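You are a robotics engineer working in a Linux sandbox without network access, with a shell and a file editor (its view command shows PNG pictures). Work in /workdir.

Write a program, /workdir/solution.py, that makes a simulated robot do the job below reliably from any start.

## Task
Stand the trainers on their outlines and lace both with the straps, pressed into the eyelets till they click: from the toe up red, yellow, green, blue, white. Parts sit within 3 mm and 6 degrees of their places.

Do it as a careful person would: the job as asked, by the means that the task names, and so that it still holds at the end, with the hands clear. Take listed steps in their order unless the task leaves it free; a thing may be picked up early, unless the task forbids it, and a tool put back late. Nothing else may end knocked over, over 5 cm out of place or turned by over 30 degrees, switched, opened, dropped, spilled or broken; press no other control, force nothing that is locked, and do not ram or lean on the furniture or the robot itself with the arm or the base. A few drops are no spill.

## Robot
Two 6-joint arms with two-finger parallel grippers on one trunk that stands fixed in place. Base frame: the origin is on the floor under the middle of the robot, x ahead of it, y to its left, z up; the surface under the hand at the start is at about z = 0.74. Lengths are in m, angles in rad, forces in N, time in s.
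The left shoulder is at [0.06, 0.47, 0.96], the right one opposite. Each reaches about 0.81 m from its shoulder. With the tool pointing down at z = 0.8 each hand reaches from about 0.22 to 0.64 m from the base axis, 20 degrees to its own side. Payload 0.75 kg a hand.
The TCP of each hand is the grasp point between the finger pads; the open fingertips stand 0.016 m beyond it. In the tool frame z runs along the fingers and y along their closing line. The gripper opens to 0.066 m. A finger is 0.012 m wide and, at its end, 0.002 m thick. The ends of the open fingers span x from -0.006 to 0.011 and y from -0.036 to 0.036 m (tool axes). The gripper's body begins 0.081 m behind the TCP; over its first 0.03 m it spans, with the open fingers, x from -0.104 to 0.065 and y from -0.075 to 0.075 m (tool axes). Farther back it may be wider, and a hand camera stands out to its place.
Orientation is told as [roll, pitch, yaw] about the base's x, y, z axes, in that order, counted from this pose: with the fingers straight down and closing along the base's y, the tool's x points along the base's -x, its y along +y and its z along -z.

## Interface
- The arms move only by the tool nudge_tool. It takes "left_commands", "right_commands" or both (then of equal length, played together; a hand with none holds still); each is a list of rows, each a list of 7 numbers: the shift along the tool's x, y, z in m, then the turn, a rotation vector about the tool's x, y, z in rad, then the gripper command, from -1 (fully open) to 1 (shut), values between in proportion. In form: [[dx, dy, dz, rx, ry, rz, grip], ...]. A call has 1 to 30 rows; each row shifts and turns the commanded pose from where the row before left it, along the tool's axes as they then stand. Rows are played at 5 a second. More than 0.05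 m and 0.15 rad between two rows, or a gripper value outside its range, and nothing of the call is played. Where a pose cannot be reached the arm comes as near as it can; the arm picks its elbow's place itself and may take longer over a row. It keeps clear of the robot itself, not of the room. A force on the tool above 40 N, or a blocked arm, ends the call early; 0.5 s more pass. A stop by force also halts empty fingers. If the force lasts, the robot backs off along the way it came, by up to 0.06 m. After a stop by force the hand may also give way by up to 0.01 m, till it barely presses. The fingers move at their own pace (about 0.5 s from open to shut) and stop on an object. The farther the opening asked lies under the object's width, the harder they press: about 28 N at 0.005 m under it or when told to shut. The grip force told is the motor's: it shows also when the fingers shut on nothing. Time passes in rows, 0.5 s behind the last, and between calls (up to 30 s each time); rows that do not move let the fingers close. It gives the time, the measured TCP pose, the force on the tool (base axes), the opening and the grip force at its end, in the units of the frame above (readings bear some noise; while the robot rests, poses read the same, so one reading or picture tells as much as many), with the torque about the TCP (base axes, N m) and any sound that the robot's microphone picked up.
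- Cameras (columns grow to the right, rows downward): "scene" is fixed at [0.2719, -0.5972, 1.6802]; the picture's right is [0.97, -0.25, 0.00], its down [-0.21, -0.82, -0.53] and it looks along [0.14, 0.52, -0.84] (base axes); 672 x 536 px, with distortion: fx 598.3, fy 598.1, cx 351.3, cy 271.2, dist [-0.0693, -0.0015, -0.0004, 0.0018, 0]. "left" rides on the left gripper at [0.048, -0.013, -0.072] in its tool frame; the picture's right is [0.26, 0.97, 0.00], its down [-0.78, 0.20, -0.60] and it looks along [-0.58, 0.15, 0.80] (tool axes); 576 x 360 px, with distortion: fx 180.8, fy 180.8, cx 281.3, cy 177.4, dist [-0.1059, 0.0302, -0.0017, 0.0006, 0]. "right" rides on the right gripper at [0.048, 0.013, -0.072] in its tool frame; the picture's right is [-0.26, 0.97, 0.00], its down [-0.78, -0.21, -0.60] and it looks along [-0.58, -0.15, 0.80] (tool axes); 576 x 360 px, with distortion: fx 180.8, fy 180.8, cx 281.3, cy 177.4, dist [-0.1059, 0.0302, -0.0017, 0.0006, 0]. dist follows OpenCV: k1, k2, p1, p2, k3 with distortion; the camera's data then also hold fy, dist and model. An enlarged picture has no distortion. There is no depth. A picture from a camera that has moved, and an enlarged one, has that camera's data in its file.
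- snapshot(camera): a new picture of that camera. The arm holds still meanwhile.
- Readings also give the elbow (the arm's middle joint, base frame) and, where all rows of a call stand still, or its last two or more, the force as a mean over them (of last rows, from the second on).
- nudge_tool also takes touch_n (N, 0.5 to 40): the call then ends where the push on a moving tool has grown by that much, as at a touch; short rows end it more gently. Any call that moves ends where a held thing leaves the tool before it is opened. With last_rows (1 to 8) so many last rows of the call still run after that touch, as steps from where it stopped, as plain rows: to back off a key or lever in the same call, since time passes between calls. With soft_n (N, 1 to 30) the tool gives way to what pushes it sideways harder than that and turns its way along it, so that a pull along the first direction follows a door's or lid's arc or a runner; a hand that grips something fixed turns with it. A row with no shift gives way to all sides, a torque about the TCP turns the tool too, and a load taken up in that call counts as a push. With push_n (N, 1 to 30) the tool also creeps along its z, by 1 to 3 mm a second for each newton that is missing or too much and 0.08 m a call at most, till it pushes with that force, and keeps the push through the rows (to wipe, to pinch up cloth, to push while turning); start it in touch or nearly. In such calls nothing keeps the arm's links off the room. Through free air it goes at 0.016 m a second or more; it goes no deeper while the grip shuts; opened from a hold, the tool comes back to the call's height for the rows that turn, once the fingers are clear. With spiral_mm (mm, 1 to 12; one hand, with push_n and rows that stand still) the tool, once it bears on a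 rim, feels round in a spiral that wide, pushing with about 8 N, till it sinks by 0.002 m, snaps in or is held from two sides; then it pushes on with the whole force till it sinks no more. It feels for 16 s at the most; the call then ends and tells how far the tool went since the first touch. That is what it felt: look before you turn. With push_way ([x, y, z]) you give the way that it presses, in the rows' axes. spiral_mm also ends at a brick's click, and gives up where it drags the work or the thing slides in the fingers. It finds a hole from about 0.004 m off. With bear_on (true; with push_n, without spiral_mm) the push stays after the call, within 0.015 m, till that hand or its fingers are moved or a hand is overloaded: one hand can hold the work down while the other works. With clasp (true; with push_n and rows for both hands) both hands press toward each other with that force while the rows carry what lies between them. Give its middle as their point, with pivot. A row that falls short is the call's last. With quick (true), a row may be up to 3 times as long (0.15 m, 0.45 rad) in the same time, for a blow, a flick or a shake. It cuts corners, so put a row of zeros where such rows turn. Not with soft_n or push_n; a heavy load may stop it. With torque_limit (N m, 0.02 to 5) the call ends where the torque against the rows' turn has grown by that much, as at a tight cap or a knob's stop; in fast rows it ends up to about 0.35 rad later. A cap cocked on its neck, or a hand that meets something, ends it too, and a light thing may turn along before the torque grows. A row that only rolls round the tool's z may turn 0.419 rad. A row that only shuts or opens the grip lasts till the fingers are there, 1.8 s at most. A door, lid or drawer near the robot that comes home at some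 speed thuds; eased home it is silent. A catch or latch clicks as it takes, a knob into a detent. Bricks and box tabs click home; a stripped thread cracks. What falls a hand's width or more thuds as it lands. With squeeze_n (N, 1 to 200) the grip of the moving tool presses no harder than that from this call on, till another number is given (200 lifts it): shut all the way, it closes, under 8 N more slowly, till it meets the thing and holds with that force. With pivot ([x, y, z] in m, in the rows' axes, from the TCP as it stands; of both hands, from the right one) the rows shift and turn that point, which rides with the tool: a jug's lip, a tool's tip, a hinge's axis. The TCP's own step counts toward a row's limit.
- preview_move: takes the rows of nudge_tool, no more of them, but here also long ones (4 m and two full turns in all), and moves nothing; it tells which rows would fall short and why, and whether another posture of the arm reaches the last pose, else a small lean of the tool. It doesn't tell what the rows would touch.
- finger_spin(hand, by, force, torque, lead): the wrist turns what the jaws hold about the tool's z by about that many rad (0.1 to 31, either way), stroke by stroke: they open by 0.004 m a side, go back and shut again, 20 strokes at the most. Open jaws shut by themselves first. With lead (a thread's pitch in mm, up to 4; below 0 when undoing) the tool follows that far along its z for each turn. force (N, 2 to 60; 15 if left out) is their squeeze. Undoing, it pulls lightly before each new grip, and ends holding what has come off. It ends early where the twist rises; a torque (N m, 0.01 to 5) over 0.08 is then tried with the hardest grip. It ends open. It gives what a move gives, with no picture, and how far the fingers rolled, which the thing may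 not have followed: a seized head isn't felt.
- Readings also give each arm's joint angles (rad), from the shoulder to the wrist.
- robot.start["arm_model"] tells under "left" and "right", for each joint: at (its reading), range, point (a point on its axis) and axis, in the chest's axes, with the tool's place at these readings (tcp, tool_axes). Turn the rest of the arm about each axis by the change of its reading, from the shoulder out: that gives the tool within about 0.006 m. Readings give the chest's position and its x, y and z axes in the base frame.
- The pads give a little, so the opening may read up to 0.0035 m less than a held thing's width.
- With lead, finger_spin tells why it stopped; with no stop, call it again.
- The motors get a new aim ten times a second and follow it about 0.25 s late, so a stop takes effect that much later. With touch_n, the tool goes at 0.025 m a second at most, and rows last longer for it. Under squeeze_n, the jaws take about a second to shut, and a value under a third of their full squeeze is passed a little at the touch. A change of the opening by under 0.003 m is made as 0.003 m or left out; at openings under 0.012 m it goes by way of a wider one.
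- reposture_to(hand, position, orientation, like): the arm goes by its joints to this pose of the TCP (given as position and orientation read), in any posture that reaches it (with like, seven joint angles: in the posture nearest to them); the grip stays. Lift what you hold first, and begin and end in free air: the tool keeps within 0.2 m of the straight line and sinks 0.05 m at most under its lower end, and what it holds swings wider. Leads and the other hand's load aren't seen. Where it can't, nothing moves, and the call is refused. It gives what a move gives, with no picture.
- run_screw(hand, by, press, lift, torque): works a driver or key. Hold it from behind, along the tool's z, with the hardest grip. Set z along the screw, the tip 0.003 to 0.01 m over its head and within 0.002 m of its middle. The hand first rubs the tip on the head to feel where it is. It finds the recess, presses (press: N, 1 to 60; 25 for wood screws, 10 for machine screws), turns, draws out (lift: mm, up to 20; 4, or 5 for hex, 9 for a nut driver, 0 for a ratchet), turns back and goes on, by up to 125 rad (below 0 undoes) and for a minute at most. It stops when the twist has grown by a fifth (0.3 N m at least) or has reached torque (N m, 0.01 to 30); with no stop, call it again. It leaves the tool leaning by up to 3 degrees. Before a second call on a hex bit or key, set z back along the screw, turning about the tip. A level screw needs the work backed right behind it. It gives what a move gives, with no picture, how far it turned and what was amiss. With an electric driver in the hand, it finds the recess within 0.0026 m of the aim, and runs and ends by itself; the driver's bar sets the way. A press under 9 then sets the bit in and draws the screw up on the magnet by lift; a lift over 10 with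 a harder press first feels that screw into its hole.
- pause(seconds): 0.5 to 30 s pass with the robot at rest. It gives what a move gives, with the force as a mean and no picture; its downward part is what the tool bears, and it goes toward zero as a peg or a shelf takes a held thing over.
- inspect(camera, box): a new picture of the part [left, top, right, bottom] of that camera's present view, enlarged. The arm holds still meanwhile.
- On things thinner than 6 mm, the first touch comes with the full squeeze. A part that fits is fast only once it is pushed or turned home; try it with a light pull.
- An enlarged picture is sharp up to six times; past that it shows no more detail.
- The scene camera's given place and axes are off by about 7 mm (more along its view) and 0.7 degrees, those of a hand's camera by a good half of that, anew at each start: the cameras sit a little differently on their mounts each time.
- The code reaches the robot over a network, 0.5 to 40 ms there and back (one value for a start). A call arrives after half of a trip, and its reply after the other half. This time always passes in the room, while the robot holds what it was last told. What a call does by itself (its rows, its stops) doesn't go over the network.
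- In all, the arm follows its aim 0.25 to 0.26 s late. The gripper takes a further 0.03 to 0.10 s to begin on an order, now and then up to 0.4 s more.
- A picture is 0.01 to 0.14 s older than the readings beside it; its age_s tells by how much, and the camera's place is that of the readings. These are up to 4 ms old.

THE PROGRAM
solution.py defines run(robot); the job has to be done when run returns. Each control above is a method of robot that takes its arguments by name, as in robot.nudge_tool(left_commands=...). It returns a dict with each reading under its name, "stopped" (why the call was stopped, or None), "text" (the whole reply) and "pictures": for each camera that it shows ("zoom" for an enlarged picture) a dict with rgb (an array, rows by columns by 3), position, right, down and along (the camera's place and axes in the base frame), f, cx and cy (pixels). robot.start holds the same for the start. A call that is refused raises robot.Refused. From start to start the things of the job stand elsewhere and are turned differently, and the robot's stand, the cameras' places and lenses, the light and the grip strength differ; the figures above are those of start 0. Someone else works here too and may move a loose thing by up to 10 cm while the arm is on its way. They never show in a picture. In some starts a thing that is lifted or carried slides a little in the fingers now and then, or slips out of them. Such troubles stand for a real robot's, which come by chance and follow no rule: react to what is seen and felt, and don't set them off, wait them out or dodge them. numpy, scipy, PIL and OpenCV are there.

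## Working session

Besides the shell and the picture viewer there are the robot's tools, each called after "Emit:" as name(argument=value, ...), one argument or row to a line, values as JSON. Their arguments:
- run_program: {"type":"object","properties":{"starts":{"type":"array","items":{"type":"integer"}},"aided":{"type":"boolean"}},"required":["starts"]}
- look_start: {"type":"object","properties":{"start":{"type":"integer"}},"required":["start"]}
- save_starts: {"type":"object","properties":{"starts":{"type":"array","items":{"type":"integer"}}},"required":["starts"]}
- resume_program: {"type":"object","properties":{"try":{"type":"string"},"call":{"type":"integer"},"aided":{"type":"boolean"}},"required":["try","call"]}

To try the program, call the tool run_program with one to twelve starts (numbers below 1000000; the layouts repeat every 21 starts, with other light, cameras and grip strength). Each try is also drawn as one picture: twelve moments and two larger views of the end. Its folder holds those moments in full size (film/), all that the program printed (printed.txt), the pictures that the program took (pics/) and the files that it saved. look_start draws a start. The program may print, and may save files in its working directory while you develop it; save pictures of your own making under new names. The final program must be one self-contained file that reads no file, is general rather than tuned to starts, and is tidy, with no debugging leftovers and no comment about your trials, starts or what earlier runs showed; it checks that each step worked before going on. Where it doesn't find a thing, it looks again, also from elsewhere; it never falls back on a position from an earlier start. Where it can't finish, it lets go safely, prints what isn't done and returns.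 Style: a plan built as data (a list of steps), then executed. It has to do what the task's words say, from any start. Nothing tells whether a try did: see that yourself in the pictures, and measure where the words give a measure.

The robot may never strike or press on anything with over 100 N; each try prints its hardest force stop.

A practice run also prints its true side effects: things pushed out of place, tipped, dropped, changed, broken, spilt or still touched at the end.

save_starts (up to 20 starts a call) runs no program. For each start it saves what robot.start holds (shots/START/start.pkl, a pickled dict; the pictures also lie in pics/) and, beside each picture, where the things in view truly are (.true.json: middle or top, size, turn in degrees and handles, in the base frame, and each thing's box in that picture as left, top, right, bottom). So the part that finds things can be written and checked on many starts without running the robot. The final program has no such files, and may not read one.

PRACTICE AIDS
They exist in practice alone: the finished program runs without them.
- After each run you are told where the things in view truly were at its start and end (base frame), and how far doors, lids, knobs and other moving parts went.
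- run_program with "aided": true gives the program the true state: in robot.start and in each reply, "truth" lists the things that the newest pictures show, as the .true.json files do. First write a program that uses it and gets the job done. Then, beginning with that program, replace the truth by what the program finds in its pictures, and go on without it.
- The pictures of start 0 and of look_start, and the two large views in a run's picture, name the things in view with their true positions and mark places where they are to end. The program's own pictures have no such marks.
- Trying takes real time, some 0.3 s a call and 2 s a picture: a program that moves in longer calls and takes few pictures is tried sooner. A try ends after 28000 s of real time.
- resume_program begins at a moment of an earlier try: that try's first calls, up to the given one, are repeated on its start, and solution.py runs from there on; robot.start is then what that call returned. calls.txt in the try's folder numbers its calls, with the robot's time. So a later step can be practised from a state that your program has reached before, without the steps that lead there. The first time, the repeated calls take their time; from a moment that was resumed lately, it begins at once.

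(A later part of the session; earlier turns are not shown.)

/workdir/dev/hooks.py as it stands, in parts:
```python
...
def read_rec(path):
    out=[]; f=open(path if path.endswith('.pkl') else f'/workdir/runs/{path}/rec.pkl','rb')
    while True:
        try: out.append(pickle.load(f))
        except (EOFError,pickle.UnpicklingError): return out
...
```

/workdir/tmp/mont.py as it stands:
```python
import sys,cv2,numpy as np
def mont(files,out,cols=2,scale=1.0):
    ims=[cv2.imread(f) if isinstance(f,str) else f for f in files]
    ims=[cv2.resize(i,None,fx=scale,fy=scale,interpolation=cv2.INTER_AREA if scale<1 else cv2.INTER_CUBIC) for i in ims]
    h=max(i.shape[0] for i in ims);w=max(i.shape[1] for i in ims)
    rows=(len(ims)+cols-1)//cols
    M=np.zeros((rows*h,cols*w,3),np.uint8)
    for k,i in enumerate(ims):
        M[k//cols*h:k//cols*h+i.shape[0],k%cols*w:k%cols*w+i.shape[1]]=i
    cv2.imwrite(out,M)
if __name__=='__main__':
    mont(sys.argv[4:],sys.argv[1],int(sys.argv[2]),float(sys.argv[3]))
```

```bash
cd /workdir; grep -av '^\s*$' runs/103_start242/printed.txt | awk '/checkpoint 16 /{p=1} p' | grep -av "way_home" | cut -c1-215 | head -70
```

```text
== checkpoint 16 call 549 t 580.8 lace left white
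586s scene_hints white strap of the right trainer [[(0.514), (0.294)], [(0.554), (0.369)], [(0.082), (0.227)], [(0.764), (0.498)]]
591s confirm True sup 0.99/135 [0.517 0.295 0.756] yaw89 up[-0.   -0.01  1.  ]
   grasp S-wid slant-0 lean0 flip-1 askew0 trouble 0.00 kerb -9.5 jams 0
595s track True sup 0.92/140 [  3.2   1.  -43.1] [ 0.4 -2.6 -0. ]
596s track True sup 0.89/137 [ -0.3  -0.6 -23.2] [ 0.3 -0.6  0.7]
597s track True sup 0.86/131 [  0.7  -1.9 -10.6] [ 1.3 -1.5  0.4]
598s track True sup 0.86/129 [-0.9 -0.4 -9.5] [-0.1 -0.   0.1]
600s pinch True w8.0
602s ease 30 -> 33.7
602s check_hold True w8.0 sup 0.73/84 [0.8 0.1 1. ] [-2.2 -0.3  1. ]
602s lift True w8.0
609s check_hold True w8.0 sup 0.80/89 [0.9 0.2 0.9] [-1.8 -0.2  1. ]
614s put_aside False [0.433 0.165 0.745] yaw80 up[-0.81  0.15  0.56]
619s confirm True sup 0.95/164 [0.435 0.164 0.744] yaw-106 up[-0.96  0.27  0.03]
   grasp L-ends slant50 lean0 flip1 askew0 trouble 0.00 kerb -50.0 jams 0
626s track True sup 0.90/261 [  0.8  -1.9 -44.5] [0.2 0.3 0.3]
627s track True sup 0.92/266 [ -0.2   0.1 -23.9] [0.1 0.7 0.3]
628s track True sup 0.83/245 [ -0.4   0.3 -13.6] [-0.2  0.5  0.1]
631s pinch True w15.0
632s ease 30 -> 34.5
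632s check_hold True w15.0 sup 0.76/227 [-0.1 -0.6 -1.1] [ 1.2  1.6 -0.5]
632s lift True w15.0
640s measure [ 0.  13.1 21.4] [-2.3 -0.9 -1.2] shoe [ 0.8  1.6 -1.7] [ 0.  -0.7  0.2] hold True w14.8 sup 0.73/205 [-0.2 -0.6 -3.3] [-1.   0.7 -1.7]
642s measure [-0.1  0.2 16.7] [-4.5  0.4 -2.7] shoe [ 1.   2.  -1.8] [ 0.1 -0.8  0.3] hold True w14.8 sup 0.70/186 [ 0.1 -4.8 -4.4] [-5.6  1.5 -4. ]
644s measure [-0.1 -0.   3.6] [ 0.8 -0.4  0. ] shoe [ 0.9  1.7 -1.9] [ 0.1 -0.8  0.4] hold True w14.8 sup 0.71/220 [ 0.1 -3.9 -4.1] [-4.6  1.2 -3.6]
647s thread False [-2.4 16.1 27.7] [ 0.4 -0.3  0.3] F[ 22.3 -26.9  -2. ]
649s is_seated white True [-0.  -1.  -0.2] [-11.2  -5.9   5.2] sup 0.86/176
   grasp L-ends slant54 lean0 flip1 askew0 trouble 0.00 kerb -123.5 jams 0
651s track False sup 0.33/82 [ -1.    0.3 -44.5] [ 0.1  0.1 -0.1]
651s pinch False w26.0
653s is_seated white True [ 0.  -1.  -0.2] [-11.1  -5.5   4.8] sup 0.84/169
   grasp L-ends slant54 lean0 flip-1 askew0 trouble 0.00 kerb -123.6 jams 0
660s track False sup 0.35/86 [  0.7  -1.6 -45.2] [ 0.2  0.2 -0.1]
660s pinch False w26.0
666s is_seated white True [ 0.  -1.  -0.2] [-11.   -5.5   4.7] sup 0.81/165
   grasp L-ends slant54 lean0 flip1 askew0 trouble 0.00 kerb -123.5 jams 0
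669s track False sup 0.34/83 [ -3.1  -0.9 -46.4] [ 0.1 -0.2 -0.2]
669s pinch False w26.0
671s is_seated white False [ 0.4 -1.9 -0.8] [-10.9  -6.7   6. ] sup 0.88/180
   grasp S-ends slant-0 lean0 flip-1 askew25 trouble 0.15 kerb -117.0 jams 0
676s track True sup 0.81/184 [ -0.9  -2.5 -41.2] [-3.1  2.5 -0.2]
ATTEMPT FAILED the left arm cannot reach there
676s pinch False w26.0
682s is_seated white False [ 0.4 -1.9 -0.6] [-11.1  -6.7   6.1] sup 0.89/186
   grasp S-ends slant44 lean0 flip-1 askew0 trouble 0.00 kerb -119.8 jams 0
688s track True sup 0.70/169 [  5.8  -1.  -47.9] [-0.4  0.8 -0.3]
690s track True sup 0.69/165 [ -6.9  -1.5 -21.3] [ 0.3 -0.9  1.1]
690s track True sup 0.72/156 [ -5.    0.1 -11.5] [ 0.1 -0.6  0.7]
692s track True sup 0.68/130 [-2.6 -1.4 -8.5] [ 0.  -0.7  0.5]
694s pinch True w15.4
695s ease 9 -> 2.9
697s ease 30 -> 5.9
698s ease 30 -> 14.2
700s ease 30 -> 14.6
701s ease 30 -> 27.5
701s check_hold True w15.4 sup 0.80/174 [-0.7 -4.4  2.9] [ 5.1  2.9 -0.6]
701s lift True w15.4
704s note left  stopped in row 3 (left hand): the force on the tool passed its limit at 40 N (the readings F [ 0.8 -2.   3.2]
708s note left  stopped in row 17 (left hand): the force on the tool passed its limit at 54 N (the reading F [-8.4  7.1  4.1]
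710s note left  stopped in row 7 (left hand): the force on the tool passed its limit at 47 N (the readings F [ 0.7 -0.8  1.4]
712s note left  stopped in row 6 (left hand): the force on the tool passed its limit at 41 N (the readings F [ 1.4 -0.8 -0.6]
714s note left  stopped in row 7 (left hand): the force on the tool passed its limit at 41 N (the readings F [ 4.7 -2.2  2. ]
714s put_aside FAILED a move was stopped: stopped in row 7 (left hand): the force on the tool passed its limit at 41 N (the readings are from after the stop); the commanded pose is now the measured one
ATTEMPT FAILED a move was stopped: stopped in row 7 (left hand): the force on the tool passed its limit at 41 N (the readings are from after the stop); the commanded pose is now the measured one
715s ease -12 -> -0.1
725s is_seated white False [ 5.5 -0.6 -4. ] [-2.9 -0.5 -0.4] sup 0.26/55
727s confirm False sup 0.35/53 [0.666 0.065 0.834] yaw91 up[ 0.65  0.01 -0.76]
727s confirm False sup 0.15/20 [0.629 0.104 0.838] yaw2 up[-0.04  0.08 -1.  ]
727s seek_near False [0.569 0.031 0.869]
```

```bash
cd /workdir; cat > tmp/tr.py <<'EOF'
import sys; sys.path.insert(0,'/workdir/dev')
from hooks import *
run,t0,t1,y=sys.argv[1],float(sys.argv[2]),float(sys.argv[3]),float(sys.argv[4]); t=0
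for e in read_rec(f'runs/{run}/rec.pkl'):
    r=e[2]; t=r.get('t',t)
    if e[0]=='inspect' and t0<=t<=t1:
        T=[x for x in r.get('truth',[]) if abs(x['centre'][1]-y)<.05 and abs(x['centre'][0]-.56)<.08 and 'tongue' not in x['name']]
        print(t,' | '.join(f"{x['name'].split()[-2 if 'trainer' in x['name'] else 0]} {(np.array(x['centre'])*1e3-[0,y*1e3,0]).round().astype(int)} t{x['tilt']}" for x in T))
EOF
python3 tmp/tr.py 103_start230 430 457 -0.0977; python3 tmp/tr.py 103_start242 639 702 0.038 | awk '{print $1, $0}' | cut -d' ' -f2- | sed 's/| red.*| blue/| blue/' | uniq -f1; ls runs/103_start230/o*_4[45]?s_* runs/103_start242/o*_6[4-9]?s_* runs/103_start242/o*_70?s_* | xargs -n1 basename | tr '\n' ' '
cat > tmp/lifts.py <<'EOF'
import re,glob
for f in sorted(glob.glob('runs/0[89]*/printed.txt')+glob.glob('runs/10*/printed.txt')):
    L=[l.rstrip() for l in open(f,errors='ignore') if l.strip()]
    for i,l in enumerate(L):
        if re.match(r'\d+s lift ',l):
            k=max(j for j in range(i) if 'grasp ' in L[j])
            if re.search('is_seated',L[k-1]) or re.search(r'confirm True.*\[.* 0\.8[2-9]\d*\s*\] yaw',L[k-1]):
                print(f[5:18],L[k-1].split('s ',1)[1][:72],'|',L[k].split('grasp')[1].split('trouble')[0].replace(' lean0','')[:32],'|',[x.split('ease ')[1] for x in L[k:i] if ' ease ' in x],l.split()[2],'POP'*any('pop' in x for x in L[k:i]))
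EOF
python3 tmp/lifts.py | tail -45
```

```text
430.9 left [560  -1 813] t0 | red [526  -2 836] t0 | yellow [541  -3 845] t4 | green [556  -3 866] t2
432.8 left [559  -1 813] t0 | red [525  -3 836] t0 | yellow [538  -4 842] t29 | green [557  -3 855] t1
437.3 left [558  -1 814] t0 | red [524  -3 837] t0 | yellow [536  -4 843] t28 | green [556  -4 855] t0
438.4 left [558  -1 813] t0 | red [524  -3 836] t0 | yellow [537  -3 842] t28 | green [556  -4 854] t0
444.3 left [558  -1 813] t0 | red [524  -3 836] t0 | yellow [537  -3 842] t28 | green [556  -3 854] t0
444.3 left [558  -1 813] t0 | red [524  -3 836] t0 | yellow [537  -3 842] t28 | green [556  -3 854] t0
444.3 left [558  -1 813] t0 | red [524  -3 836] t0 | yellow [537  -3 842] t28 | green [556  -3 854] t0
445.7 left [558  -1 813] t0 | red [524  -3 836] t0 | yellow [537  -3 842] t28 | green [556  -3 854] t0
448.6 left [558  -1 813] t0 | red [524  -3 836] t0 | yellow [537  -3 842] t28 | green [556  -3 854] t0
449.7 left [558  -1 813] t0 | red [524  -3 836] t0 | yellow [537  -3 842] t28 | green [556  -3 854] t0
450.8 left [558  -1 813] t0 | red [524  -3 836] t0 | yellow [537  -3 842] t28 | green [556  -3 854] t0
456.2 left [553  -1 833] t6 | red [522  -3 859] t6 | yellow [536  -3 865] t30 | green [549  -4 870] t55
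640.3 right [558   1 813] t0 | blue [572   3 863] t0 | white [575   4 892] t1
641.8 right [558   1 813] t0 | blue [572   3 863] t0 | white [584   3 888] t2
643.5 right [558   1 813] t0 | blue [572   3 863] t0 | white [586   3 875] t7
648.7 right [558   1 813] t0 | blue [572   3 863] t0 | white [583   2 870] t13
701.4 right [552   3 877] t2 | blue [565   3 927] t5 | white [578   4 936] t8
o200_444s_red_seated76.jpg o201_444s_yellow_seated71.jpg o202_444s_green_seated98.jpg o203_446s_yellow_seated72.jpg o204_449s_yellow_track81.jpg o205_450s_yellow_track77.jpg o206_451s_yellow_track78.jpg o207_456s_yellow_hold60.jpg o259_640s_white_hold73.jpg o260_640s_eye82_54.jpg o261_642s_white_hold70.jpg o262_642s_eye80_52.jpg o263_644s_white_hold71.jpg o264_644s_eye66_29.jpg o265_649s_white_seated86.jpg o266_651s_white_track33.jpg o267_653s_white_seated84.jpg o268_660s_white_track35.jpg o269_666s_white_seated81.jpg o270_669s_white_track34.jpg o271_671s_white_seated88.jpg o272_676s_white_track81.jpg o273_682s_white_seated89.jpg o274_688s_white_track70.jpg o275_690s_white_track69.jpg o276_690s_white_track72.jpg o277_692s_white_track68.jpg o278_701s_white_hold80.jpg 096_start30/p confirm True sup 0.96/159 [ 0.508 -0.118  0.83 ] yaw-91 up[-1.    0.02 - |  L-ends slant54 flip1 askew0  | ['30 -> 26.8'] True 
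096_start30/p confirm True sup 0.95/154 [ 0.527 -0.117  0.832] yaw-91 up[-1.    0.01 - |  L-ends slant54 flip1 askew0  | ['30 -> 27.8'] True 
096_start30/p confirm True sup 0.95/162 [0.496 0.029 0.828] yaw-90 up[-1.   -0.   -0.0 |  L-ends slant54 flip1 askew0  | ['30 -> 30.0'] True 
096_start30/p confirm True sup 0.93/152 [0.513 0.023 0.83 ] yaw-92 up[-1.    0.03 -0.0 |  L-ends slant54 flip-1 askew0  | ['30 -> 31.1'] True 
096_start30/p confirm True sup 0.93/158 [ 0.54  -0.122  0.844] yaw80 up[ 0.99 -0.17 -0 |  S-ends slant102 flip-1 askew0  | ['30 -> 39.4'] True 
096_start30/p confirm True sup 0.94/152 [0.534 0.025 0.839] yaw91 up[0.7  0.04 0.71] |  S-ends slant78 flip-1 askew0  | ['30 -> 25.0'] True 
096_start31/p confirm True sup 0.95/161 [ 0.514 -0.109  0.829] yaw-94 up[-1.    0.07 - |  L-ends slant54 flip1 askew0  | ['30 -> 32.5'] True 
096_start31/p confirm True sup 0.94/152 [ 0.524 -0.109  0.83 ] yaw89 up[ 1.   -0.01  0 |  S-ends slant102 flip1 askew0  | ['30 -> 27.6'] True 
096_start31/p confirm True sup 0.98/158 [ 0.532 -0.111  0.831] yaw-91 up[-1.    0.02 - |  L-ends slant54 flip1 askew0  | ['30 -> 33.7'] True 
096_start31/p confirm True sup 0.93/163 [0.496 0.038 0.828] yaw-97 up[-0.98  0.11 -0.1 |  L-ends slant54 flip1 askew0  | ['30 -> 28.9'] True 
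096_start31/p confirm True sup 0.94/151 [0.511 0.019 0.828] yaw85 up[ 0.88 -0.08  0.47 |  S-hgt slant90 flip-1 askew0  | ['30 -> 24.2'] True 
096_start31/p confirm True sup 0.90/149 [ 0.542 -0.111  0.842] yaw91 up[ 1.    0.01 -0 |  S-ends slant102 flip1 askew0  | ['30 -> 34.6'] True 
096_start58/p confirm True sup 0.96/157 [ 0.511 -0.102  0.829] yaw89 up[ 0.99 -0.01  0 |  S-hgt slant90 flip1 askew0  | ['30 -> 28.5'] True 
096_start58/p confirm True sup 0.97/152 [ 0.513 -0.09   0.828] yaw97 up[0.85 0.11 0.51 |  L-ends slant66 flip1 askew0  | ['30 -> 30.4'] True 
096_start58/p confirm True sup 0.95/155 [0.514 0.036 0.829] yaw90 up[ 0.99 -0.01  0.12 |  S-hgt slant90 lean-15 flip-1 as | ['30 -> 29.1'] True 
096_start58/p confirm True sup 0.93/190 [0.487 0.035 0.825] yaw95 up[0.97 0.09 0.23] |  S-hgt slant90 flip-1 askew0  | ['30 -> 29.8'] True 
096_start58/p confirm True sup 0.96/156 [ 0.53  -0.102  0.842] yaw89 up[ 1.   -0.02 -0 |  S-ends slant102 flip-1 askew0  | ['30 -> 28.0'] True 
098_start1027 confirm True sup 0.86/127 [0.593 0.051 0.87 ] yaw92 up[-0.01 -0.02  1.   |  L-ends slant54 flip-1 askew0  | ['10 -> 3.5', '30 -> 22.9'] True 
098_start1031 confirm True sup 0.88/131 [0.593 0.047 0.873] yaw90 up[ 0.03 -0.02  1.   |  L-ends slant54 flip1 askew0  | ['10 -> 1.5', '30 -> 14.7', '30 -> 15.2', '30 -> 14.4', '30 -> 17.8', '30 -> 28.2'] True 
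098_start1031 confirm True sup 0.85/131 [0.541 0.047 0.884] yaw94 up[0.14 0.01 0.99] |  L-ends slant54 flip1 askew0  | ['10 -> 3.6', '30 -> 20.4'] True 
098_start1034 confirm True sup 0.84/124 [0.579 0.041 0.871] yaw-88 up[-0.02 -0.02  1.  |  L-ends slant54 flip-1 askew0  | ['10 -> 6.0', '30 -> 25.0'] True 
098_start1034 confirm True sup 0.82/121 [0.573 0.036 0.878] yaw91 up[ 0.06 -0.03  1.   |  L-ends slant54 flip1 askew0  | ['10 -> 6.1', '30 -> 22.0'] True 
099_start201/ confirm True sup 0.97/155 [ 0.518 -0.105  0.827] yaw-92 up[-1.    0.04 - |  L-ends slant66 flip1 askew0  | ['30 -> 29.6'] True 
099_start201/ confirm True sup 0.98/159 [ 0.519 -0.104  0.829] yaw-92 up[-1.    0.03 - |  L-ends slant66 flip1 askew0  | ['30 -> 32.6'] True 
099_start202/ confirm True sup 0.98/158 [ 0.53  -0.105  0.83 ] yaw-91 up[-1.    0.02 - |  L-ends slant54 flip1 askew0  | ['30 -> 36.6'] True 
099_start205/ confirm True sup 0.94/112 [ 0.525 -0.093  0.841] yaw-84 up[-0.16 -0.01   |  L-ends slant46 flip1 askew0  | ['10 -> 4.4', '30 -> 23.9'] True 
099_start209/ confirm True sup 0.98/158 [ 0.507 -0.09   0.829] yaw-90 up[-1.   -0.   - |  L-ends slant54 flip1 askew0  | ['30 -> 32.1'] True 
100_start216/ confirm True sup 0.96/154 [ 0.513 -0.089  0.829] yaw-89 up[-1.   -0.01 - |  L-ends slant54 flip1 askew0  | ['30 -> 27.1'] True 
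100_start217/ confirm True sup 0.84/155 [ 0.58  -0.19   0.843] yaw31 up[0.01 0.02 1.   |  S-wid slant-0 lean15 flip1 aske | ['30 -> 21.9'] True 
100_start226/ is_seated blue False [-0.3 -0.3 -2.8] [-31.7   0.5   1.4] sup 0.63/130 |  S-ends slant-0 flip-1 askew0  | ['30 -> 22.6'] True 
101_start205/ is_seated white True [-0.  -1.  -0.2] [-0.5  0.   0.2] sup 0.95/202 |  L-ends slant54 flip1 askew0  | ['9 -> 2.8', '30 -> 18.1', '30 -> 20.3'] True 
101_start217/ confirm True sup 0.97/154 [ 0.515 -0.053  0.831] yaw-91 up[-1.    0.01 - |  L-ends slant54 flip1 askew0  | ['30 -> 28.2'] True 
101_start219/ confirm True sup 0.97/156 [ 0.53  -0.117  0.831] yaw-91 up[-1.    0.02 - |  L-ends slant54 flip1 askew0  | ['30 -> 30.4'] True 
101_start224/ confirm True sup 0.97/156 [ 0.527 -0.106  0.829] yaw-89 up[-1.   -0.01 - |  L-ends slant54 flip1 askew0  | ['30 -> 37.9'] True 
102_start222/ confirm True sup 0.96/153 [ 0.521 -0.102  0.83 ] yaw-91 up[-1.    0.01 - |  L-ends slant54 flip1 askew0  | ['30 -> 27.3'] True 
102_start227/ confirm True sup 0.98/157 [ 0.513 -0.099  0.828] yaw-91 up[-1.    0.01 - |  L-ends slant54 flip1 askew0  | ['30 -> 31.5'] True 
102_start227/ confirm True sup 0.98/157 [ 0.513 -0.097  0.83 ] yaw-91 up[-1.    0.02 - |  L-ends slant54 flip1 askew0  | ['30 -> 27.7'] True 
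102_start228/ is_seated yellow False [ 0.1  0.2 -2.9] [-31.2  -0.5  -1.6] sup 0.67/136 |  S-ends slant-0 flip1 askew0  | ['30 -> 25.7'] True POP
102_start229/ confirm True sup 0.94/151 [0.524 0.048 0.831] yaw-89 up[-1.   -0.02 -0.0 |  L-ends slant54 flip1 askew0  | ['30 -> 29.1'] True 
103_start230/ confirm True sup 0.98/159 [ 0.507 -0.089  0.83 ] yaw-89 up[-1.   -0.02 - |  L-ends slant54 flip1 askew0  | ['30 -> 30.5'] True 
103_start230/ is_seated yellow False [ 0.1  1.2 -3.2] [-25.8   0.1  -0.9] sup 0.72/144 |  S-ends slant25 flip1 askew0  | ['30 -> 21.2'] True POP
103_start236/ confirm True sup 0.97/156 [ 0.518 -0.101  0.83 ] yaw-89 up[-1.   -0.01 - |  L-ends slant54 flip1 askew0  | ['30 -> 32.4'] True 
103_start236/ confirm True sup 0.98/158 [ 0.518 -0.102  0.83 ] yaw-92 up[-1.    0.03 - |  L-ends slant54 flip1 askew0  | ['30 -> 38.4'] True 
103_start237/ confirm True sup 0.97/157 [ 0.514 -0.086  0.83 ] yaw-91 up[-1.    0.01 - |  L-ends slant54 flip1 askew0  | ['30 -> 30.4'] True 
103_start242/ is_seated white False [ 0.4 -1.9 -0.6] [-11.1  -6.7   6.1] sup 0.89/186 |  S-ends slant44 flip-1 askew0  | ['9 -> 2.9', '30 -> 5.9', '30 -> 14.2', '30 -> 14.6', '30 -> 27.5'] True 
```

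```bash
cd /workdir; ls; ls src tmp/*.py | head -80; cmp solution.py tmp/solution_v3.py && echo "solution = v3"; wc -l src/*
```

```text
dev
pics
runs
shots
solution.py
src
start0
tmp
tmp/an57.py
tmp/ba2.py
tmp/bench.py
tmp/bench2.py
tmp/bench3.py
tmp/bench4.py
tmp/bench5.py
tmp/benchh.py
tmp/bias.py
tmp/board.py
tmp/board2.py
tmp/body.py
tmp/build.py
tmp/built.py
tmp/calls.py
tmp/carve.py
tmp/chk.py
tmp/choose.py
tmp/choose2.py
tmp/choose3.py
tmp/choose4.py
tmp/crop.py
tmp/d2.py
tmp/dbg1.py
tmp/dry.py
tmp/ed1.py
tmp/ed2.py
tmp/ed3.py
tmp/edit1.py
tmp/edit101.py
tmp/edit102.py
tmp/edit103.py
tmp/edit104.py
tmp/edit2.py
tmp/ev2.py
tmp/ev3.py
tmp/ev4.py
tmp/ev5.py
tmp/evalfit.py
tmp/f1.py
tmp/f2.py
tmp/f3.py
tmp/f4.py
tmp/fl.py
tmp/gbench.py
tmp/gmulti.py
tmp/grab.py
tmp/gstat.py
tmp/gview.py
tmp/holds.py
tmp/home.py
tmp/k.py
tmp/lags.py
tmp/lay.py
tmp/lead.py
tmp/lifts.py
tmp/looks.py
tmp/mem.py
tmp/mkb.py
tmp/mont.py
tmp/mount.py
tmp/p1.py
tmp/p2.py
tmp/plan.py
tmp/pops.py
tmp/pops2.py
tmp/pops3.py
tmp/press_stats.py
tmp/pressstat.py
tmp/prev.py
tmp/prop.py
tmp/pull.py
tmp/pull2.py
tmp/q.py
tmp/r1.py
tmp/r2.py
tmp/r3.py
tmp/r4.py
tmp/r5.py
tmp/rank.py
solution = v3
   116 src/10_geometry.py
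   179 src/20_shapes.py
   283 src/30_vision.py
   385 src/40_arm.py
    46 src/50_calibration.py
   201 src/60_spotting.py
   204 src/70_trainer.py
    91 src/75_grasps.py
   562 src/80_strap.py
   166 src/90_main.py
  2233 total
```

```bash
cd /workdir; cat src/80_strap.py
```

```text
# ------------------------------------------------------------------ straps

class Strap:
    """One strap on its way from the table into its trainer's eyelets."""

    def __init__(self, trainer, colour):
        self.trainer, self.colour, self.arm, self.cell = trainer, colour, trainer.arm, trainer.cell
        self.name = f"{colour} strap of the {trainer.name}"
        self.solid, self.row = STRAPS[colour], COLOURS.index(colour)
        self.pose = self.held = self.kerbs = self.lever_way = None
        self.across = OUTLINES_APART / 2
        self.jams, self.tried, self.laid = 0, [], []
        self.snaps_before = self.pops_before = 0
        self.disturbed = self.found_seated = self.eyelets_seen = self.eyelets_missing = False

    @property
    def seat(self):
        """The strap's pose once it has clicked in."""
        return self.trainer.pose @ self.trainer.seats[self.colour]

    # Finding it

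    def is_fair_game(self, strap):
        """Whether a place is within this arm's share of the table; only what fell can be on the board."""
        x, y, z = between(self.trainer.place, strap)[:3] * [1, self.arm.side, 1]
        on_board = abs(x) < 0.17 and y < 0.06
        return y > -(self.across if z < 0.035 else 0.06) and x < 0.24 and (self.disturbed or not on_board)

    def is_over_trainer(self):
        return self.pose is not None and (abs(between(self.trainer.place, self.pose)[:3] - 0.13 * Z)
                                          < [0.17, 0.07, 0.095]).all()

    def is_at_seat(self, strap, within=6 * MM):
        return gap(self.seat, strap) < within and min(
            angle(self.seat, end) for end in (strap, strap @ HALF_TURN)) < 14 * DEG

    def is_in_eyelets(self, strap):
        """Whether its pins are in the eyelets, where a loose strap leans toward the toe."""
        off = between(self.seat, strap if strap[:3, 0] @ self.seat[:3, 0] > 0 else strap @ HALF_TURN)
        return np.linalg.norm(off[:3]) < 8 * MM and abs(off[3]) < 45 * DEG and np.hypot(*off[4:]) < 14 * DEG

    def trainer_under(self, strap):
        """The trainer's pose if the strap, at this pose, is fast in it."""
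        return shift(strap[:3, 3] - carry(self.seat, SEAT_SLIP)) @ self.trainer.pose

    def look_at_seat(self):
        """Fit the strap in its eyelets; if it stands there, that also tells where the trainer is."""
        picture = self.arm.look(carry(self.seat, self.solid.points), 0.018).plain
        moved = slide(picture, self.solid, self.colour, self.seat, 0.007)
        moved = picture.pose[:3, :2] @ moved / picture.pixels_per_metre(self.seat[:3, 3])
        fit = fit_threaded(picture, self.colour, [self.seat, shift(moved) @ self.seat, self.seat @ LEANING])
        if fit.support > 0.6 and self.is_at_seat(fit.pose, 9 * MM):
            self.trainer.pose = self.trainer_under(fit.pose)
        return fit

    def is_seated(self, fit=None):
        fit = fit or self.look_at_seat()
        return fit.support > 0.25 and self.is_at_seat(fit.pose)

    def scene_hints(self, afresh):
        """Where the scene camera suggests such a strap, the likeliest first."""
        scene, hints = self.cell.survey(afresh), []
        near = carry(self.trainer.place_in_scene, [-0.05, self.arm.side * 0.17, TABLE - BOARD])
        for score, guesses in spot_straps(scene, self.colour, near, 0.45, FALLEN if self.disturbed else RESTS):
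            strap = inverse(self.trainer.to_scene) @ guesses[0]
            if self.is_fair_game(strap) and len(hints) < 10:
                score += fit_resting(scene, self.colour, guesses[:3]).support
                score += 0.2 * self.cell.ground.surrounds(guesses[0][:3, 3])
                outward = self.arm.side * between(self.trainer.place, strap)[1]
                hints.append((score + 3 * min(outward, 0.04), strap[:3, 3]))
        return [place for _, place in sorted(hints, key=lambda hint: -hint[0])]

    def places_to_look(self):
        """Where it last was, where the scene camera suggests, and then all round; with the ways it may rest there."""
        on_trainer, rests = (self.seat[:3, 3], TUMBLED), ASTRAY if self.disturbed else RESTS
        if self.is_over_trainer():
            yield on_trainer
        if self.pose is None:
            yield from ((place, rests) for place in self.scene_hints(False)[:1])
        else:
            yield np.r_[self.pose[:2, 3], TABLE], rests
        yield from ((place, rests) for place in self.scene_hints(True)[:3])
        if self.disturbed:
            yield on_trainer
        for x, y in ((0.12, 0.18), (0.08, 0.35), (-0.07, 0.33), (-0.07, 0.17), (-0.24, 0.33),
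                     (-0.24, 0.15), (-0.25, -0.03), (-0.1, 0), (0.1, 0)):
            yield carry(self.trainer.place, [x, self.arm.side * y, TABLE - BOARD]), rests

    def sightings(self, picture, place, radius, rests):
        """Fits of what may be the strap near a place, the likeliest first."""
        def fit(guesses):
            if self.jams and gap(guesses[0], self.pose) < 0.03:
                guesses = guesses + [turned(self.pose, -X * roll * DEG) for roll in (0, 12, 25)]
            return fit_resting(picture, self.colour, guesses, self.disturbed)

        if self.disturbed:
            spots = spot_straps(picture, self.colour, place, radius, rests, 0)[:8]
            return sorted((fit(guesses) for _, guesses in spots), key=lambda fit: -fit.support)[:4]
        return (fit(guesses) for _, guesses in spot_straps(picture, self.colour, place, radius, rests)[:4])

    def confirm(self, strap):
        """Take a closer look at what may be the strap; True if it is."""
        picture = self.arm.look(strap[:3, 3], 0.05)
        fit = fit_resting(picture, self.colour, [strap], self.disturbed)
        if fit.support < 0.6 or fit.count < 60 or not has_ends(picture, self.colour, fit.pose):
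            return False
        self.pose, self.kerbs = fit.pose, Kerbs(picture, fit.pose[:3, 3])
        self.look_round()
        return True

    def scan(self, place, radius, probes):
        """Learn from the hand's camera what stands round a place; the probes are points that are mostly bare."""
        to_scene = self.trainer.to_scene
        picture = self.arm.look(place, radius)
        picture.pose = to_scene @ picture.pose
        self.cell.ground.carve(picture, carry(to_scene, probes))

    def look_round(self):
        """See what stands round a strap on the table or a rack, where the scene camera cannot."""
        place, points = self.pose[:3, 3], carry(self.trainer.to_scene @ self.pose, self.solid.points)
        if place[2] < RACK + 0.02 and self.cell.ground.height(points).max() > 0.06:
            self.scan(place, 0.14, place + (0.6 if self.is_on_table() else 1.6) * SURROUNDINGS)

    def hover_over(self, place):
        away = place - self.arm.shoulder
        return self.arm.view(place, 10 * DEG, np.arctan2(away[1], away[0]), 0.2, lead=10 * DEG)

    def seek_near(self, place, rests):
        """Look down on a place; True if the strap is there or thereabouts."""
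        if not self.hover_over(place):
            return False
        for radius in (0.05, 0.14):
            for fit in self.sightings(self.arm.look(place, radius), place, radius + 0.04, rests):
                if fit.support > 0.4 and self.is_fair_game(fit.pose) and self.confirm(fit.pose):
                    return True
        return False

    def find(self):
        """Find the strap, on this arm's half of the table if it is there."""
        if self.is_over_trainer() and self.trainer.view():
            fit = self.look_at_seat()
            if self.is_seated(fit):
                self.pose = self.seat
                return
            if fit.support > 0.5 and self.is_in_eyelets(fit.pose):
                self.pose = fit.pose
                return
        for across in (self.across, 0.18):
            self.across = across
            if any(self.seek_near(*spot) for spot in self.places_to_look()):
                return
        raise Failed(f"the {self.name} was not found")

    def track(self):
        """Measure the resting strap again from close by; False if it is no longer there."""
        picture = self.arm.look(carry(self.pose, self.solid.points), 0.012)
        block = carry(self.pose, BLOCK)
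        moved = picture.project(block) + slide(picture, self.solid, self.colour, self.pose, 0.009)
        guess = shift(picture.on_level([moved], block[2])[0] - block) @ self.pose
        if self.found_seated:
            fit = fit_threaded(picture, self.colour, [guess], spread(5, 0.3))
        elif self.is_in_eyelets(self.pose):
            fit = fit_threaded(picture, self.colour, [guess])
        else:
            fit = fit_resting(picture, self.colour, [guess], self.disturbed)
        if fit.support < 0.5:
            return False
        self.pose = fit.pose
        return True

    # Taking it

    def trouble(self, tip):
        """How badly the hand would sit at a pose: near the arm's limits, or deep in what may stand there."""
        if tip[2, 2] > -np.cos(57 * DEG):
            return np.inf
        strain = self.arm.strain(tip) + self.arm.strain(tip @ shift(-Z * 0.045))
        if strain == np.inf:
            return strain
        points = carry(self.trainer.to_scene @ tip, REACHING)
        room = points[:, 2] - TABLE - self.cell.ground.height(points)
        return 0.15 * strain + 10 * np.maximum(0.008 - room, 0).sum()

    def lacing_strain(self, held):
        return sum(self.arm.strain(shift(Z * height) @ self.seat @ held) for height in (0, 0.03))

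    def lacing_grasps(self):
        """The grasps that can set this strap into its eyelets, each with its cost."""
        costs = {grasp: grasp.cost + 0.3 * self.lacing_strain(grasp.held) for grasp in GRASPS[self.colour]
                 if grasp.laces}
        return {grasp: cost for grasp, cost in costs.items() if cost < np.inf}

    def cheapest_free(self, options):
        """Of options (cost, tips, ...), the cheapest at whose tips the arm keeps clear of the robot itself."""
        def is_free(tip):
            if len(blocked) > 40 or any(gap(tip, other) < 0.02 and angle(tip, other) < 0.25 for other in blocked):
                return False
            if self.arm.is_free(tip @ shift(-Z * 0.045), shift(-Z * 0.003) @ tip):
                return True
            blocked.append(tip)
            return False

        blocked = []
        for option in sorted((option for option in options if option[0] < np.inf), key=lambda option: option[0]):
            if all(map(is_free, option[1])):
                return option
        raise Failed(f"the {self.name} is out of reach")

    def rolls(self, strap, held):
        """Poses of the tip that roll a jammed strap a little farther over, as far as the hand can go."""
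        most = min(16 * DEG, 55 * DEG + np.arcsin(strap[2, 1]))
        tips = (turned(strap, -X * roll) @ held for roll in np.linspace(0, most, 9)[1:])
        return list(takewhile(lambda tip: self.trouble(tip) < np.inf, tips))

    def lever_cost(self, strap, grasp):
        """How ill a fork or poke suits: it should roll the strap over the rack, always the same way, within reach."""
        if grasp in POKES:
            return -4.45 if strap[2, 1] < -0.2 else np.inf
        cost = -0.1 * len(self.rolls(strap, grasp.tip))
        if self.lever_way is not None:
            return cost - 2 - 2 * (self.lever_way @ strap[:3, 1] > 0)
        ahead = carry(strap, lattice([-0.03, 0.008, 0], [0.03, 0.03, 0], 0.004))
        return (cost - 2 - 3 * (self.kerbs.inside(ahead) > 0).mean()
                + min(self.trouble(turned(strap, -X * 40 * DEG) @ grasp.tip), 1))

    def choose_grasp(self):
        """The best grasp; the strap's pose is turned end for end if that suits it."""
        def option(strap, grasp, cost):
            tip = strap @ grasp.tip
            cost += self.trouble(tip)
            if cost < np.inf:
                if self.kerbs and strap[2, 3] < TABLE + 0.011:
                    intrusion = self.kerbs.intrusion(carry(tip, FINGER_ENDS[grasp.width]))
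                    cost += np.interp(intrusion / MM, [-2.5, 1.5, 14], [0, 0.8, 25])
                cost += (0.5 + 0.2 * cost) * sum(gap(tip, other) < 0.01 and angle(tip, other) < 25 * DEG
                                                 for other in self.tried)
                if grasp in FORKS + POKES:
                    cost += self.lever_cost(strap, grasp) - 0.5 * (self.jams - 1)
            return cost, [tip], strap, grasp

        costs = self.lacing_grasps()
        if not self.found_seated:
            narrowest = 0.012 if self.is_in_eyelets(self.pose) else 0
            toll = 2.5 * self.is_over_trainer()
            costs |= {grasp: grasp.cost + toll * (grasp.width < 5 * MM) for grasp in GRASPS[self.colour]
                      if not grasp.laces and grasp.width > narrowest}
        if self.jams and self.is_on_rack() and self.pose[2, 2] > 0.72:
            costs |= {grasp: grasp.cost for grasp in FORKS + POKES}
        ends = [self.seat] if self.found_seated else [self.pose, self.pose @ HALF_TURN]
        _, _, self.pose, grasp = self.cheapest_free(option(strap, *entry) for strap in ends for entry in costs.items())
        return grasp

    def close_in(self, grasp, opening):
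        """Bring the fingers to the strap, looking as they go; False if that did not work."""
        arm = self.arm
        arm.set_opening(opening)
        for back, go in ((0.045, arm.travel), (0.024, arm.move), (0.013, arm.move), (0.009, arm.move)):
            if attempt(go, self.pose @ grasp.tip @ shift(-Z * back)) or not self.track():
                return False
            off = between(self.pose @ grasp.tip @ shift(-Z * back), arm.tip)
            miss, blocked = np.hypot(*off[:2]), off[2] < -0.015
            if blocked:
                return False
            if back < 0.02 and miss < 1.6 * MM:
                break
        if miss > 4 * MM:
            return False
        target = shift(-Z * MM) @ self.pose @ grasp.tip @ shift(Z * 0.5 * MM)
        arm.follow(arm.line(target, 0.004), rest=1, learn=False)
        return True

    def pinch(self, grasp):
        """Shut the fingers on the strap; False if that did not work."""
        arm = self.arm
        if not self.close_in(grasp, grasp.width + PLAY):
            return False
        arm.work_fingers(0)
        self.held = grasp.held
        return arm.holds() and grasp.width - 3 * MM < arm.opening < max(grasp.width + 1.5 * MM, 8.5 * MM)

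    def check_hold(self, doubt=spread([0.5, 1, 1], [4, 1.5, 1.5]), also=()):
        """See how the strap sits in the fingers; the picture, or None if it has gone."""
        arm = self.arm
        self.pose = arm.tip @ inverse(self.held)
        if not arm.holds():
            return None
        picture = arm.look(np.vstack([carry(self.pose, self.solid.points), *also]), 0.008).plain
        fit = fit_held(picture, self.colour, self.pose, doubt)
        if fit.support > 0.4:
            self.pose = fit.pose
            self.held = inverse(self.pose) @ arm.tip
        picture.hide(self.solid, self.pose)
        return picture

    def is_on_table(self):
        return self.pose[2, 3] < RACK - 0.006

    def is_on_rack(self):
        return -0.006 < self.pose[2, 3] - RACK < 0.012

    def lift(self):
        """Pull gently upward for as long as the strap comes along; False if it is jammed or has gone."""
        arm = self.arm
        if self.is_over_trainer():
            arm.ease(0.01 * unit(self.pose[:3, 2] * [1, 1, 0] + 0.5 * Z), 0.004)
        for _ in range(5):
            rise = arm.ease(Z * min(0.03 + 0.003 * self.jams, 0.045), 0.008)
            if rise < 0.004 or not arm.holds():
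                break
            if rise > 0.02:
                return self.check_hold(spread([1, 2, 2], [8, 3, 3])) is not None
        self.jams += self.is_on_rack()
        return False

    def lever(self):
        """Roll the hand, with the block between the fingers, and push it sideways."""
        arm, self.lever_way = self.arm, self.pose[:3, 1]
        tips = self.rolls(self.pose, inverse(self.pose) @ arm.tip) or [arm.tip]
        arm.follow([arm.joints_for(tip) for tip in tips], rest=1, learn=False)
        arm.shove(unit(self.pose[:3, :3] @ [0, 1, -0.15]))

    def poke(self, grasp):
        """Push a strap that already leans farther over, with the shut fingers."""
        arm = self.arm
        if self.close_in(grasp, 0):
            arm.shove(unit(self.pose[:3, 1] + arm.tip[:3, 2]))
            arm.ease(-0.02 * arm.tip[:3, 2], 0.008)

    def drag(self, grasp):
        """Draw a strap that is hard to get at over the table, toward open ground."""
        def clutter(way):
            passed = [carry(self.trainer.to_scene @ shift(way * part) @ self.pose, self.solid.points)
                      for part in (0.3, 0.6, 1)]
            return (self.cell.ground.height(np.vstack(passed)).mean()
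                    + 0.002 * self.trouble(shift(way) @ self.pose @ grasp.tip))

        start = self.arm.tip
        self.arm.ease(min(0.035 * circle(16), key=clutter), 0.006)
        self.pose = shift((self.arm.tip - start)[:3, 3] * [1, 1, 0]) @ self.pose

    def take(self):
        """Pinch the strap and, unless it is found seated, lift it; False if that did not work."""
        self.found_seated = bool(self.is_at_seat(self.pose))
        grasp = self.choose_grasp()
        tip, jams = self.pose @ grasp.tip, self.jams
        if grasp in POKES:
            self.poke(grasp)
        pinched = grasp not in POKES and self.pinch(grasp)
        if len(self.tried) > 2 and self.is_on_table() and self.arm.grip == 1:
            self.drag(grasp)
        if pinched:
            self.disturbed = True
            if grasp in FORKS and self.jams > 1:
                self.lever()
            if self.found_seated or self.lift():
                return True
        if self.jams == jams:
            self.tried.append(tip)
        return False

    def ways_to_lay(self, place, yaw):
        """Poses in which the held strap can be left, each with a toll: on its side, or about to keel over."""
        turns = [(toll, flat(*place, yaw) @ pose(rot(X * roll * DEG)) @ end)
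                 for roll, toll in ((90, 0), (55, 0.3), (125, 0.3), (30, 0.4)) for end in (np.eye(4), HALF_TURN)]
        anyhow = frame(-Z, heading(yaw), place) @ inverse(self.held)
        for toll, strap in turns + [(2.0, anyhow)]:
            lowest = min(carry(strap, self.solid.points)[:, 2].min(), (strap @ self.held)[2, 3])
            yield toll, shift(Z * (TABLE - lowest)) @ strap

    def bare_places(self):
        """Places near the board where the table has been seen bare, each with a toll."""
        for x, y in lattice([-0.28, 0.03], [-0.02, 0.24], 0.036):
            place = carry(self.trainer.place, [x, self.arm.side * y, 0]) * [1, 1, 0]
            around = carry(self.trainer.to_scene, place + np.vstack([circle(12) * r for r in (0.015, 0.03, 0.045)]))
            clutter = 30 * self.cell.ground.height(around).mean()
            used = sum(np.linalg.norm(place - other) < 0.05 for other in self.laid)
            if clutter < 0.5:
                yield place, clutter + 0.1 * np.hypot(x + 0.1, y - 0.13) + 0.2 * used

    def places_aside(self):
        """Ways to leave the held strap on bare table, where it can be taken for lacing even if it rolls a little."""
        grasps = self.lacing_grasps()
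        for (place, place_toll), yaw in product(self.bare_places(), np.arange(0, 360, 20) * DEG):
            lying = flat(*place, yaw) @ LYING
            cost, again = min(((cost + self.trouble(end @ grasp.tip), end @ grasp.tip)
                               for grasp, cost in grasps.items() for end in (lying, lying @ HALF_TURN)),
                              key=lambda entry: entry[0])
            for toll, strap in self.ways_to_lay(place, yaw) if cost < np.inf else ():
                tips = [shift(-0.015 * unit(place)) @ again, strap @ self.held]
                yield cost + place_toll + toll + self.trouble(tips[1]), tips, strap

    def put_aside(self):
        """Leave the held strap where it can be taken for lacing; whether its pose is still known."""
        arm = self.arm
        middle = carry(self.trainer.place, [-0.16, arm.side * 0.12, TABLE - BOARD])
        if len(list(self.bare_places())) < 25 and self.hover_over(middle):
            self.scan(middle, 0.17, middle + 1.6 * SURROUNDINGS)
        _, _, strap = self.cheapest_free(self.places_aside())
        arm.travel(shift(Z * 0.02) @ strap @ self.held)
        self.laid.append(strap[:3, 3] * [1, 1, 0])
        self.jams, self.tried, self.kerbs, self.lever_way = 0, [], None, None
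        if self.check_hold() is None:
            return False
        arm.follow(arm.line(shift(-Z * MM) @ strap @ self.held, 0.005), rest=1, learn=False)
        self.pose = arm.tip @ inverse(self.held)
        self.pose[2, 3] = strap[2, 3]
        arm.release()
        return abs(strap[2, 1]) > 0.98 and abs(strap[2, 0]) < 0.03

    # Lacing it

    def is_fit_to_lace(self):
        """Whether the strap is held squarely, by its block's ends, with the eyelets to come in view."""
        slant = np.arctan2(-self.held[1, 2], -self.held[2, 2])
        return (38 * DEG < slant < 69 * DEG and abs(self.held[0, 1]) > np.cos(10 * DEG) and self.held[1, 3] < 2 * MM
                and self.arm.opening > 0.012 and self.lacing_strain(self.held) < np.inf)

    def is_barely_held(self):
        """Whether the block has slid out to the very ends of the fingers."""
        return self.arm.holds() and carry(inverse(self.held), BLOCK)[2] > 5.3 * MM

    def has_clicked(self):
        return self.arm.snaps > self.snaps_before

    def has_heard_pop(self):
        return self.arm.pops > self.pops_before

    def measure(self):
        """See the held strap and the eyelets together; its shift and turn from its seat, or None.

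        A trainer that hangs on its strap can pass for one that stands a row of eyelets farther on.
        """
        trainer = self.trainer
        picture = self.check_hold(also=carry(trainer.pose, trainer.eyelets.pairs[self.row:self.row + 3]))
        if picture is None:
            return None
        for guess in [trainer.pose] + [self.trainer_under(self.pose)] * (self.found_seated or self.has_clicked()):
            fit = trainer.fit(picture, guess, spread(4, 0.7))
            moved = carry(fit.pose, trainer.middle) - carry(trainer.pose, trainer.middle)
            self.eyelets_seen = (fit.support > 0.55 and fit.count > 20 and between(trainer.place, fit.pose)[2] < 8 * MM
                                 and (self.eyelets_missing or np.hypot(*moved[:2]) < 6.5 * MM))
            if self.eyelets_seen:
                trainer.pose, self.eyelets_missing = fit.pose, False
                break
        return between(self.seat, self.pose)

    def lead_to(self, before, above, go=None, **options):
        """Move the held strap to a place before and above its seat, in millimetres, and measure."""
        (go or self.arm.move)(self.seat @ shift(MM * np.array([0, before, above])) @ self.held, **options)
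        return self.measure()

    def line_up(self):
        """Bring the pins to just over the eyelets; False if the strap has gone or sits badly."""
        for before, above in ((4, 17), (0, 12), (0, 11), (0, 10.5), (0, 10)):
            off = self.lead_to(before, above, stride=0.004)
            if off is None or not self.is_fit_to_lace():
                return False
            if self.eyelets_seen and np.hypot(*off[:2]) < 1.3 * MM and abs(off[5]) < 1.5 * DEG:
                break
        return not self.eyelets_missing

    def press(self, force):
        """Push the threaded strap down, firmly and in one go, and a little toward the heel as the eyelets slope."""
        arm = self.arm
        arm.play([arm.aim + arm.leads_for(force * (0.2 * self.trainer.pose[:3, 0] - Z), arm.joints)] * 2)
        arm.rest()

    def pull(self, level, aside):
        """Pull the strap up from a level, and aside; not so far that the trainer could rise over its pegs."""
        arm = self.arm
        goal = np.r_[arm.tip[:2, 3], level] + aside
        for height in (0.003, 0.008):
            arm.ease(goal + Z * height - arm.tip[:3, 3], 0.004)
            if arm.tip[2, 3] > level + 2.5 * MM:
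                break

    def ease_off(self, level):
        """Lower the pulled strap to a level again; False if it has left the fingers or a pop was heard."""
        self.arm.ease(-Z * (max(self.arm.tip[2, 3] - level, 0) + MM), 0.004)
        if self.measure() is None or self.has_heard_pop():
            return False
        if not self.eyelets_seen:
            self.trainer.pose = self.trainer_under(self.pose)
        return True

    def secure(self):
        """Try the pressed strap with a pull and let go; False, with the strap drawn out, if it is loose.

        One that has clicked is never drawn out, as it might take the trainer along.
        The last strap also serves to draw the trainer into the middle of its outline.
        """
        trainer, aside = self.trainer, np.zeros(3)
        level = min(self.arm.tip[2, 3], (self.seat @ self.held)[2, 3] + 2 * MM)
        self.pull(level, aside)
        off = self.measure()
        stays = off[2] < 3 * MM if off is not None and self.eyelets_seen else self.found_seated
        if not (stays or self.has_clicked()):
            self.arm.ease(Z * 0.008, 0.004)
            return False
        tolerances = np.linspace(1, 1.8, 6) * MM if len(trainer.laced) == len(COLOURS) - 1 else []
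        for tolerance in (*tolerances, np.inf):
            if not self.ease_off(level) or np.linalg.norm(trainer.way_home()) < tolerance:
                break
            aside = 0.7 * aside + trainer.way_home()
            self.pull(level, aside)
        self.arm.release()
        return True

    def thread(self):
        """Lower the pins into the eyelets and press the strap home; False if that did not work.

        A strap that is about to slip out is left standing in the eyelets, to be taken anew.
        """
        arm = self.arm
        self.snaps_before, self.pops_before = arm.snaps, arm.pops
        if self.found_seated:
            self.press(24)
            if self.secure():
                return True
        self.pops_before, self.found_seated, self.eyelets_missing = arm.pops, False, True
        if self.lead_to(12, 26, arm.travel) is None:
            return False
        for force in (20, 22, 24, 24, 28):
            if not self.line_up() or self.has_heard_pop():
                if self.is_barely_held() and not self.eyelets_missing:
                    self.lead_to(0, 2, stride=0.004, learn=False)
                    arm.release()
                return False
            if self.eyelets_seen:
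                self.snaps_before = arm.snaps
            off = self.lead_to(0, -1.5, stride=0.003, learn=False)
            if off is None:
                return False
            threaded = np.hypot(*off[:2]) < 2.6 * MM and off[2] < 4 * MM and abs(off[3]) < 8 * DEG
            self.press(force if threaded else 0)
            if self.secure():
                return True
        return False

    def lace(self):
        """Take the strap, set it into its eyelets and press it home; it is laid aside if another one pops out."""
        known = False
        for _ in range(14):
            if not known:
                self.find()
            taken = self.take()
            if taken and self.is_fit_to_lace() and self.thread():
                self.trainer.laced.append(self.colour)
                return
            known = False
            if taken and self.arm.holds():
                known = self.put_aside()
                if self.eyelets_missing:
                    self.eyelets_missing = known = False
                    self.trainer.stand()
            if self.arm.grip == 1:
                self.arm.release()
            if self.cell.has_popped():
                return
        raise Failed(f"the {self.name} is not laced")
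```

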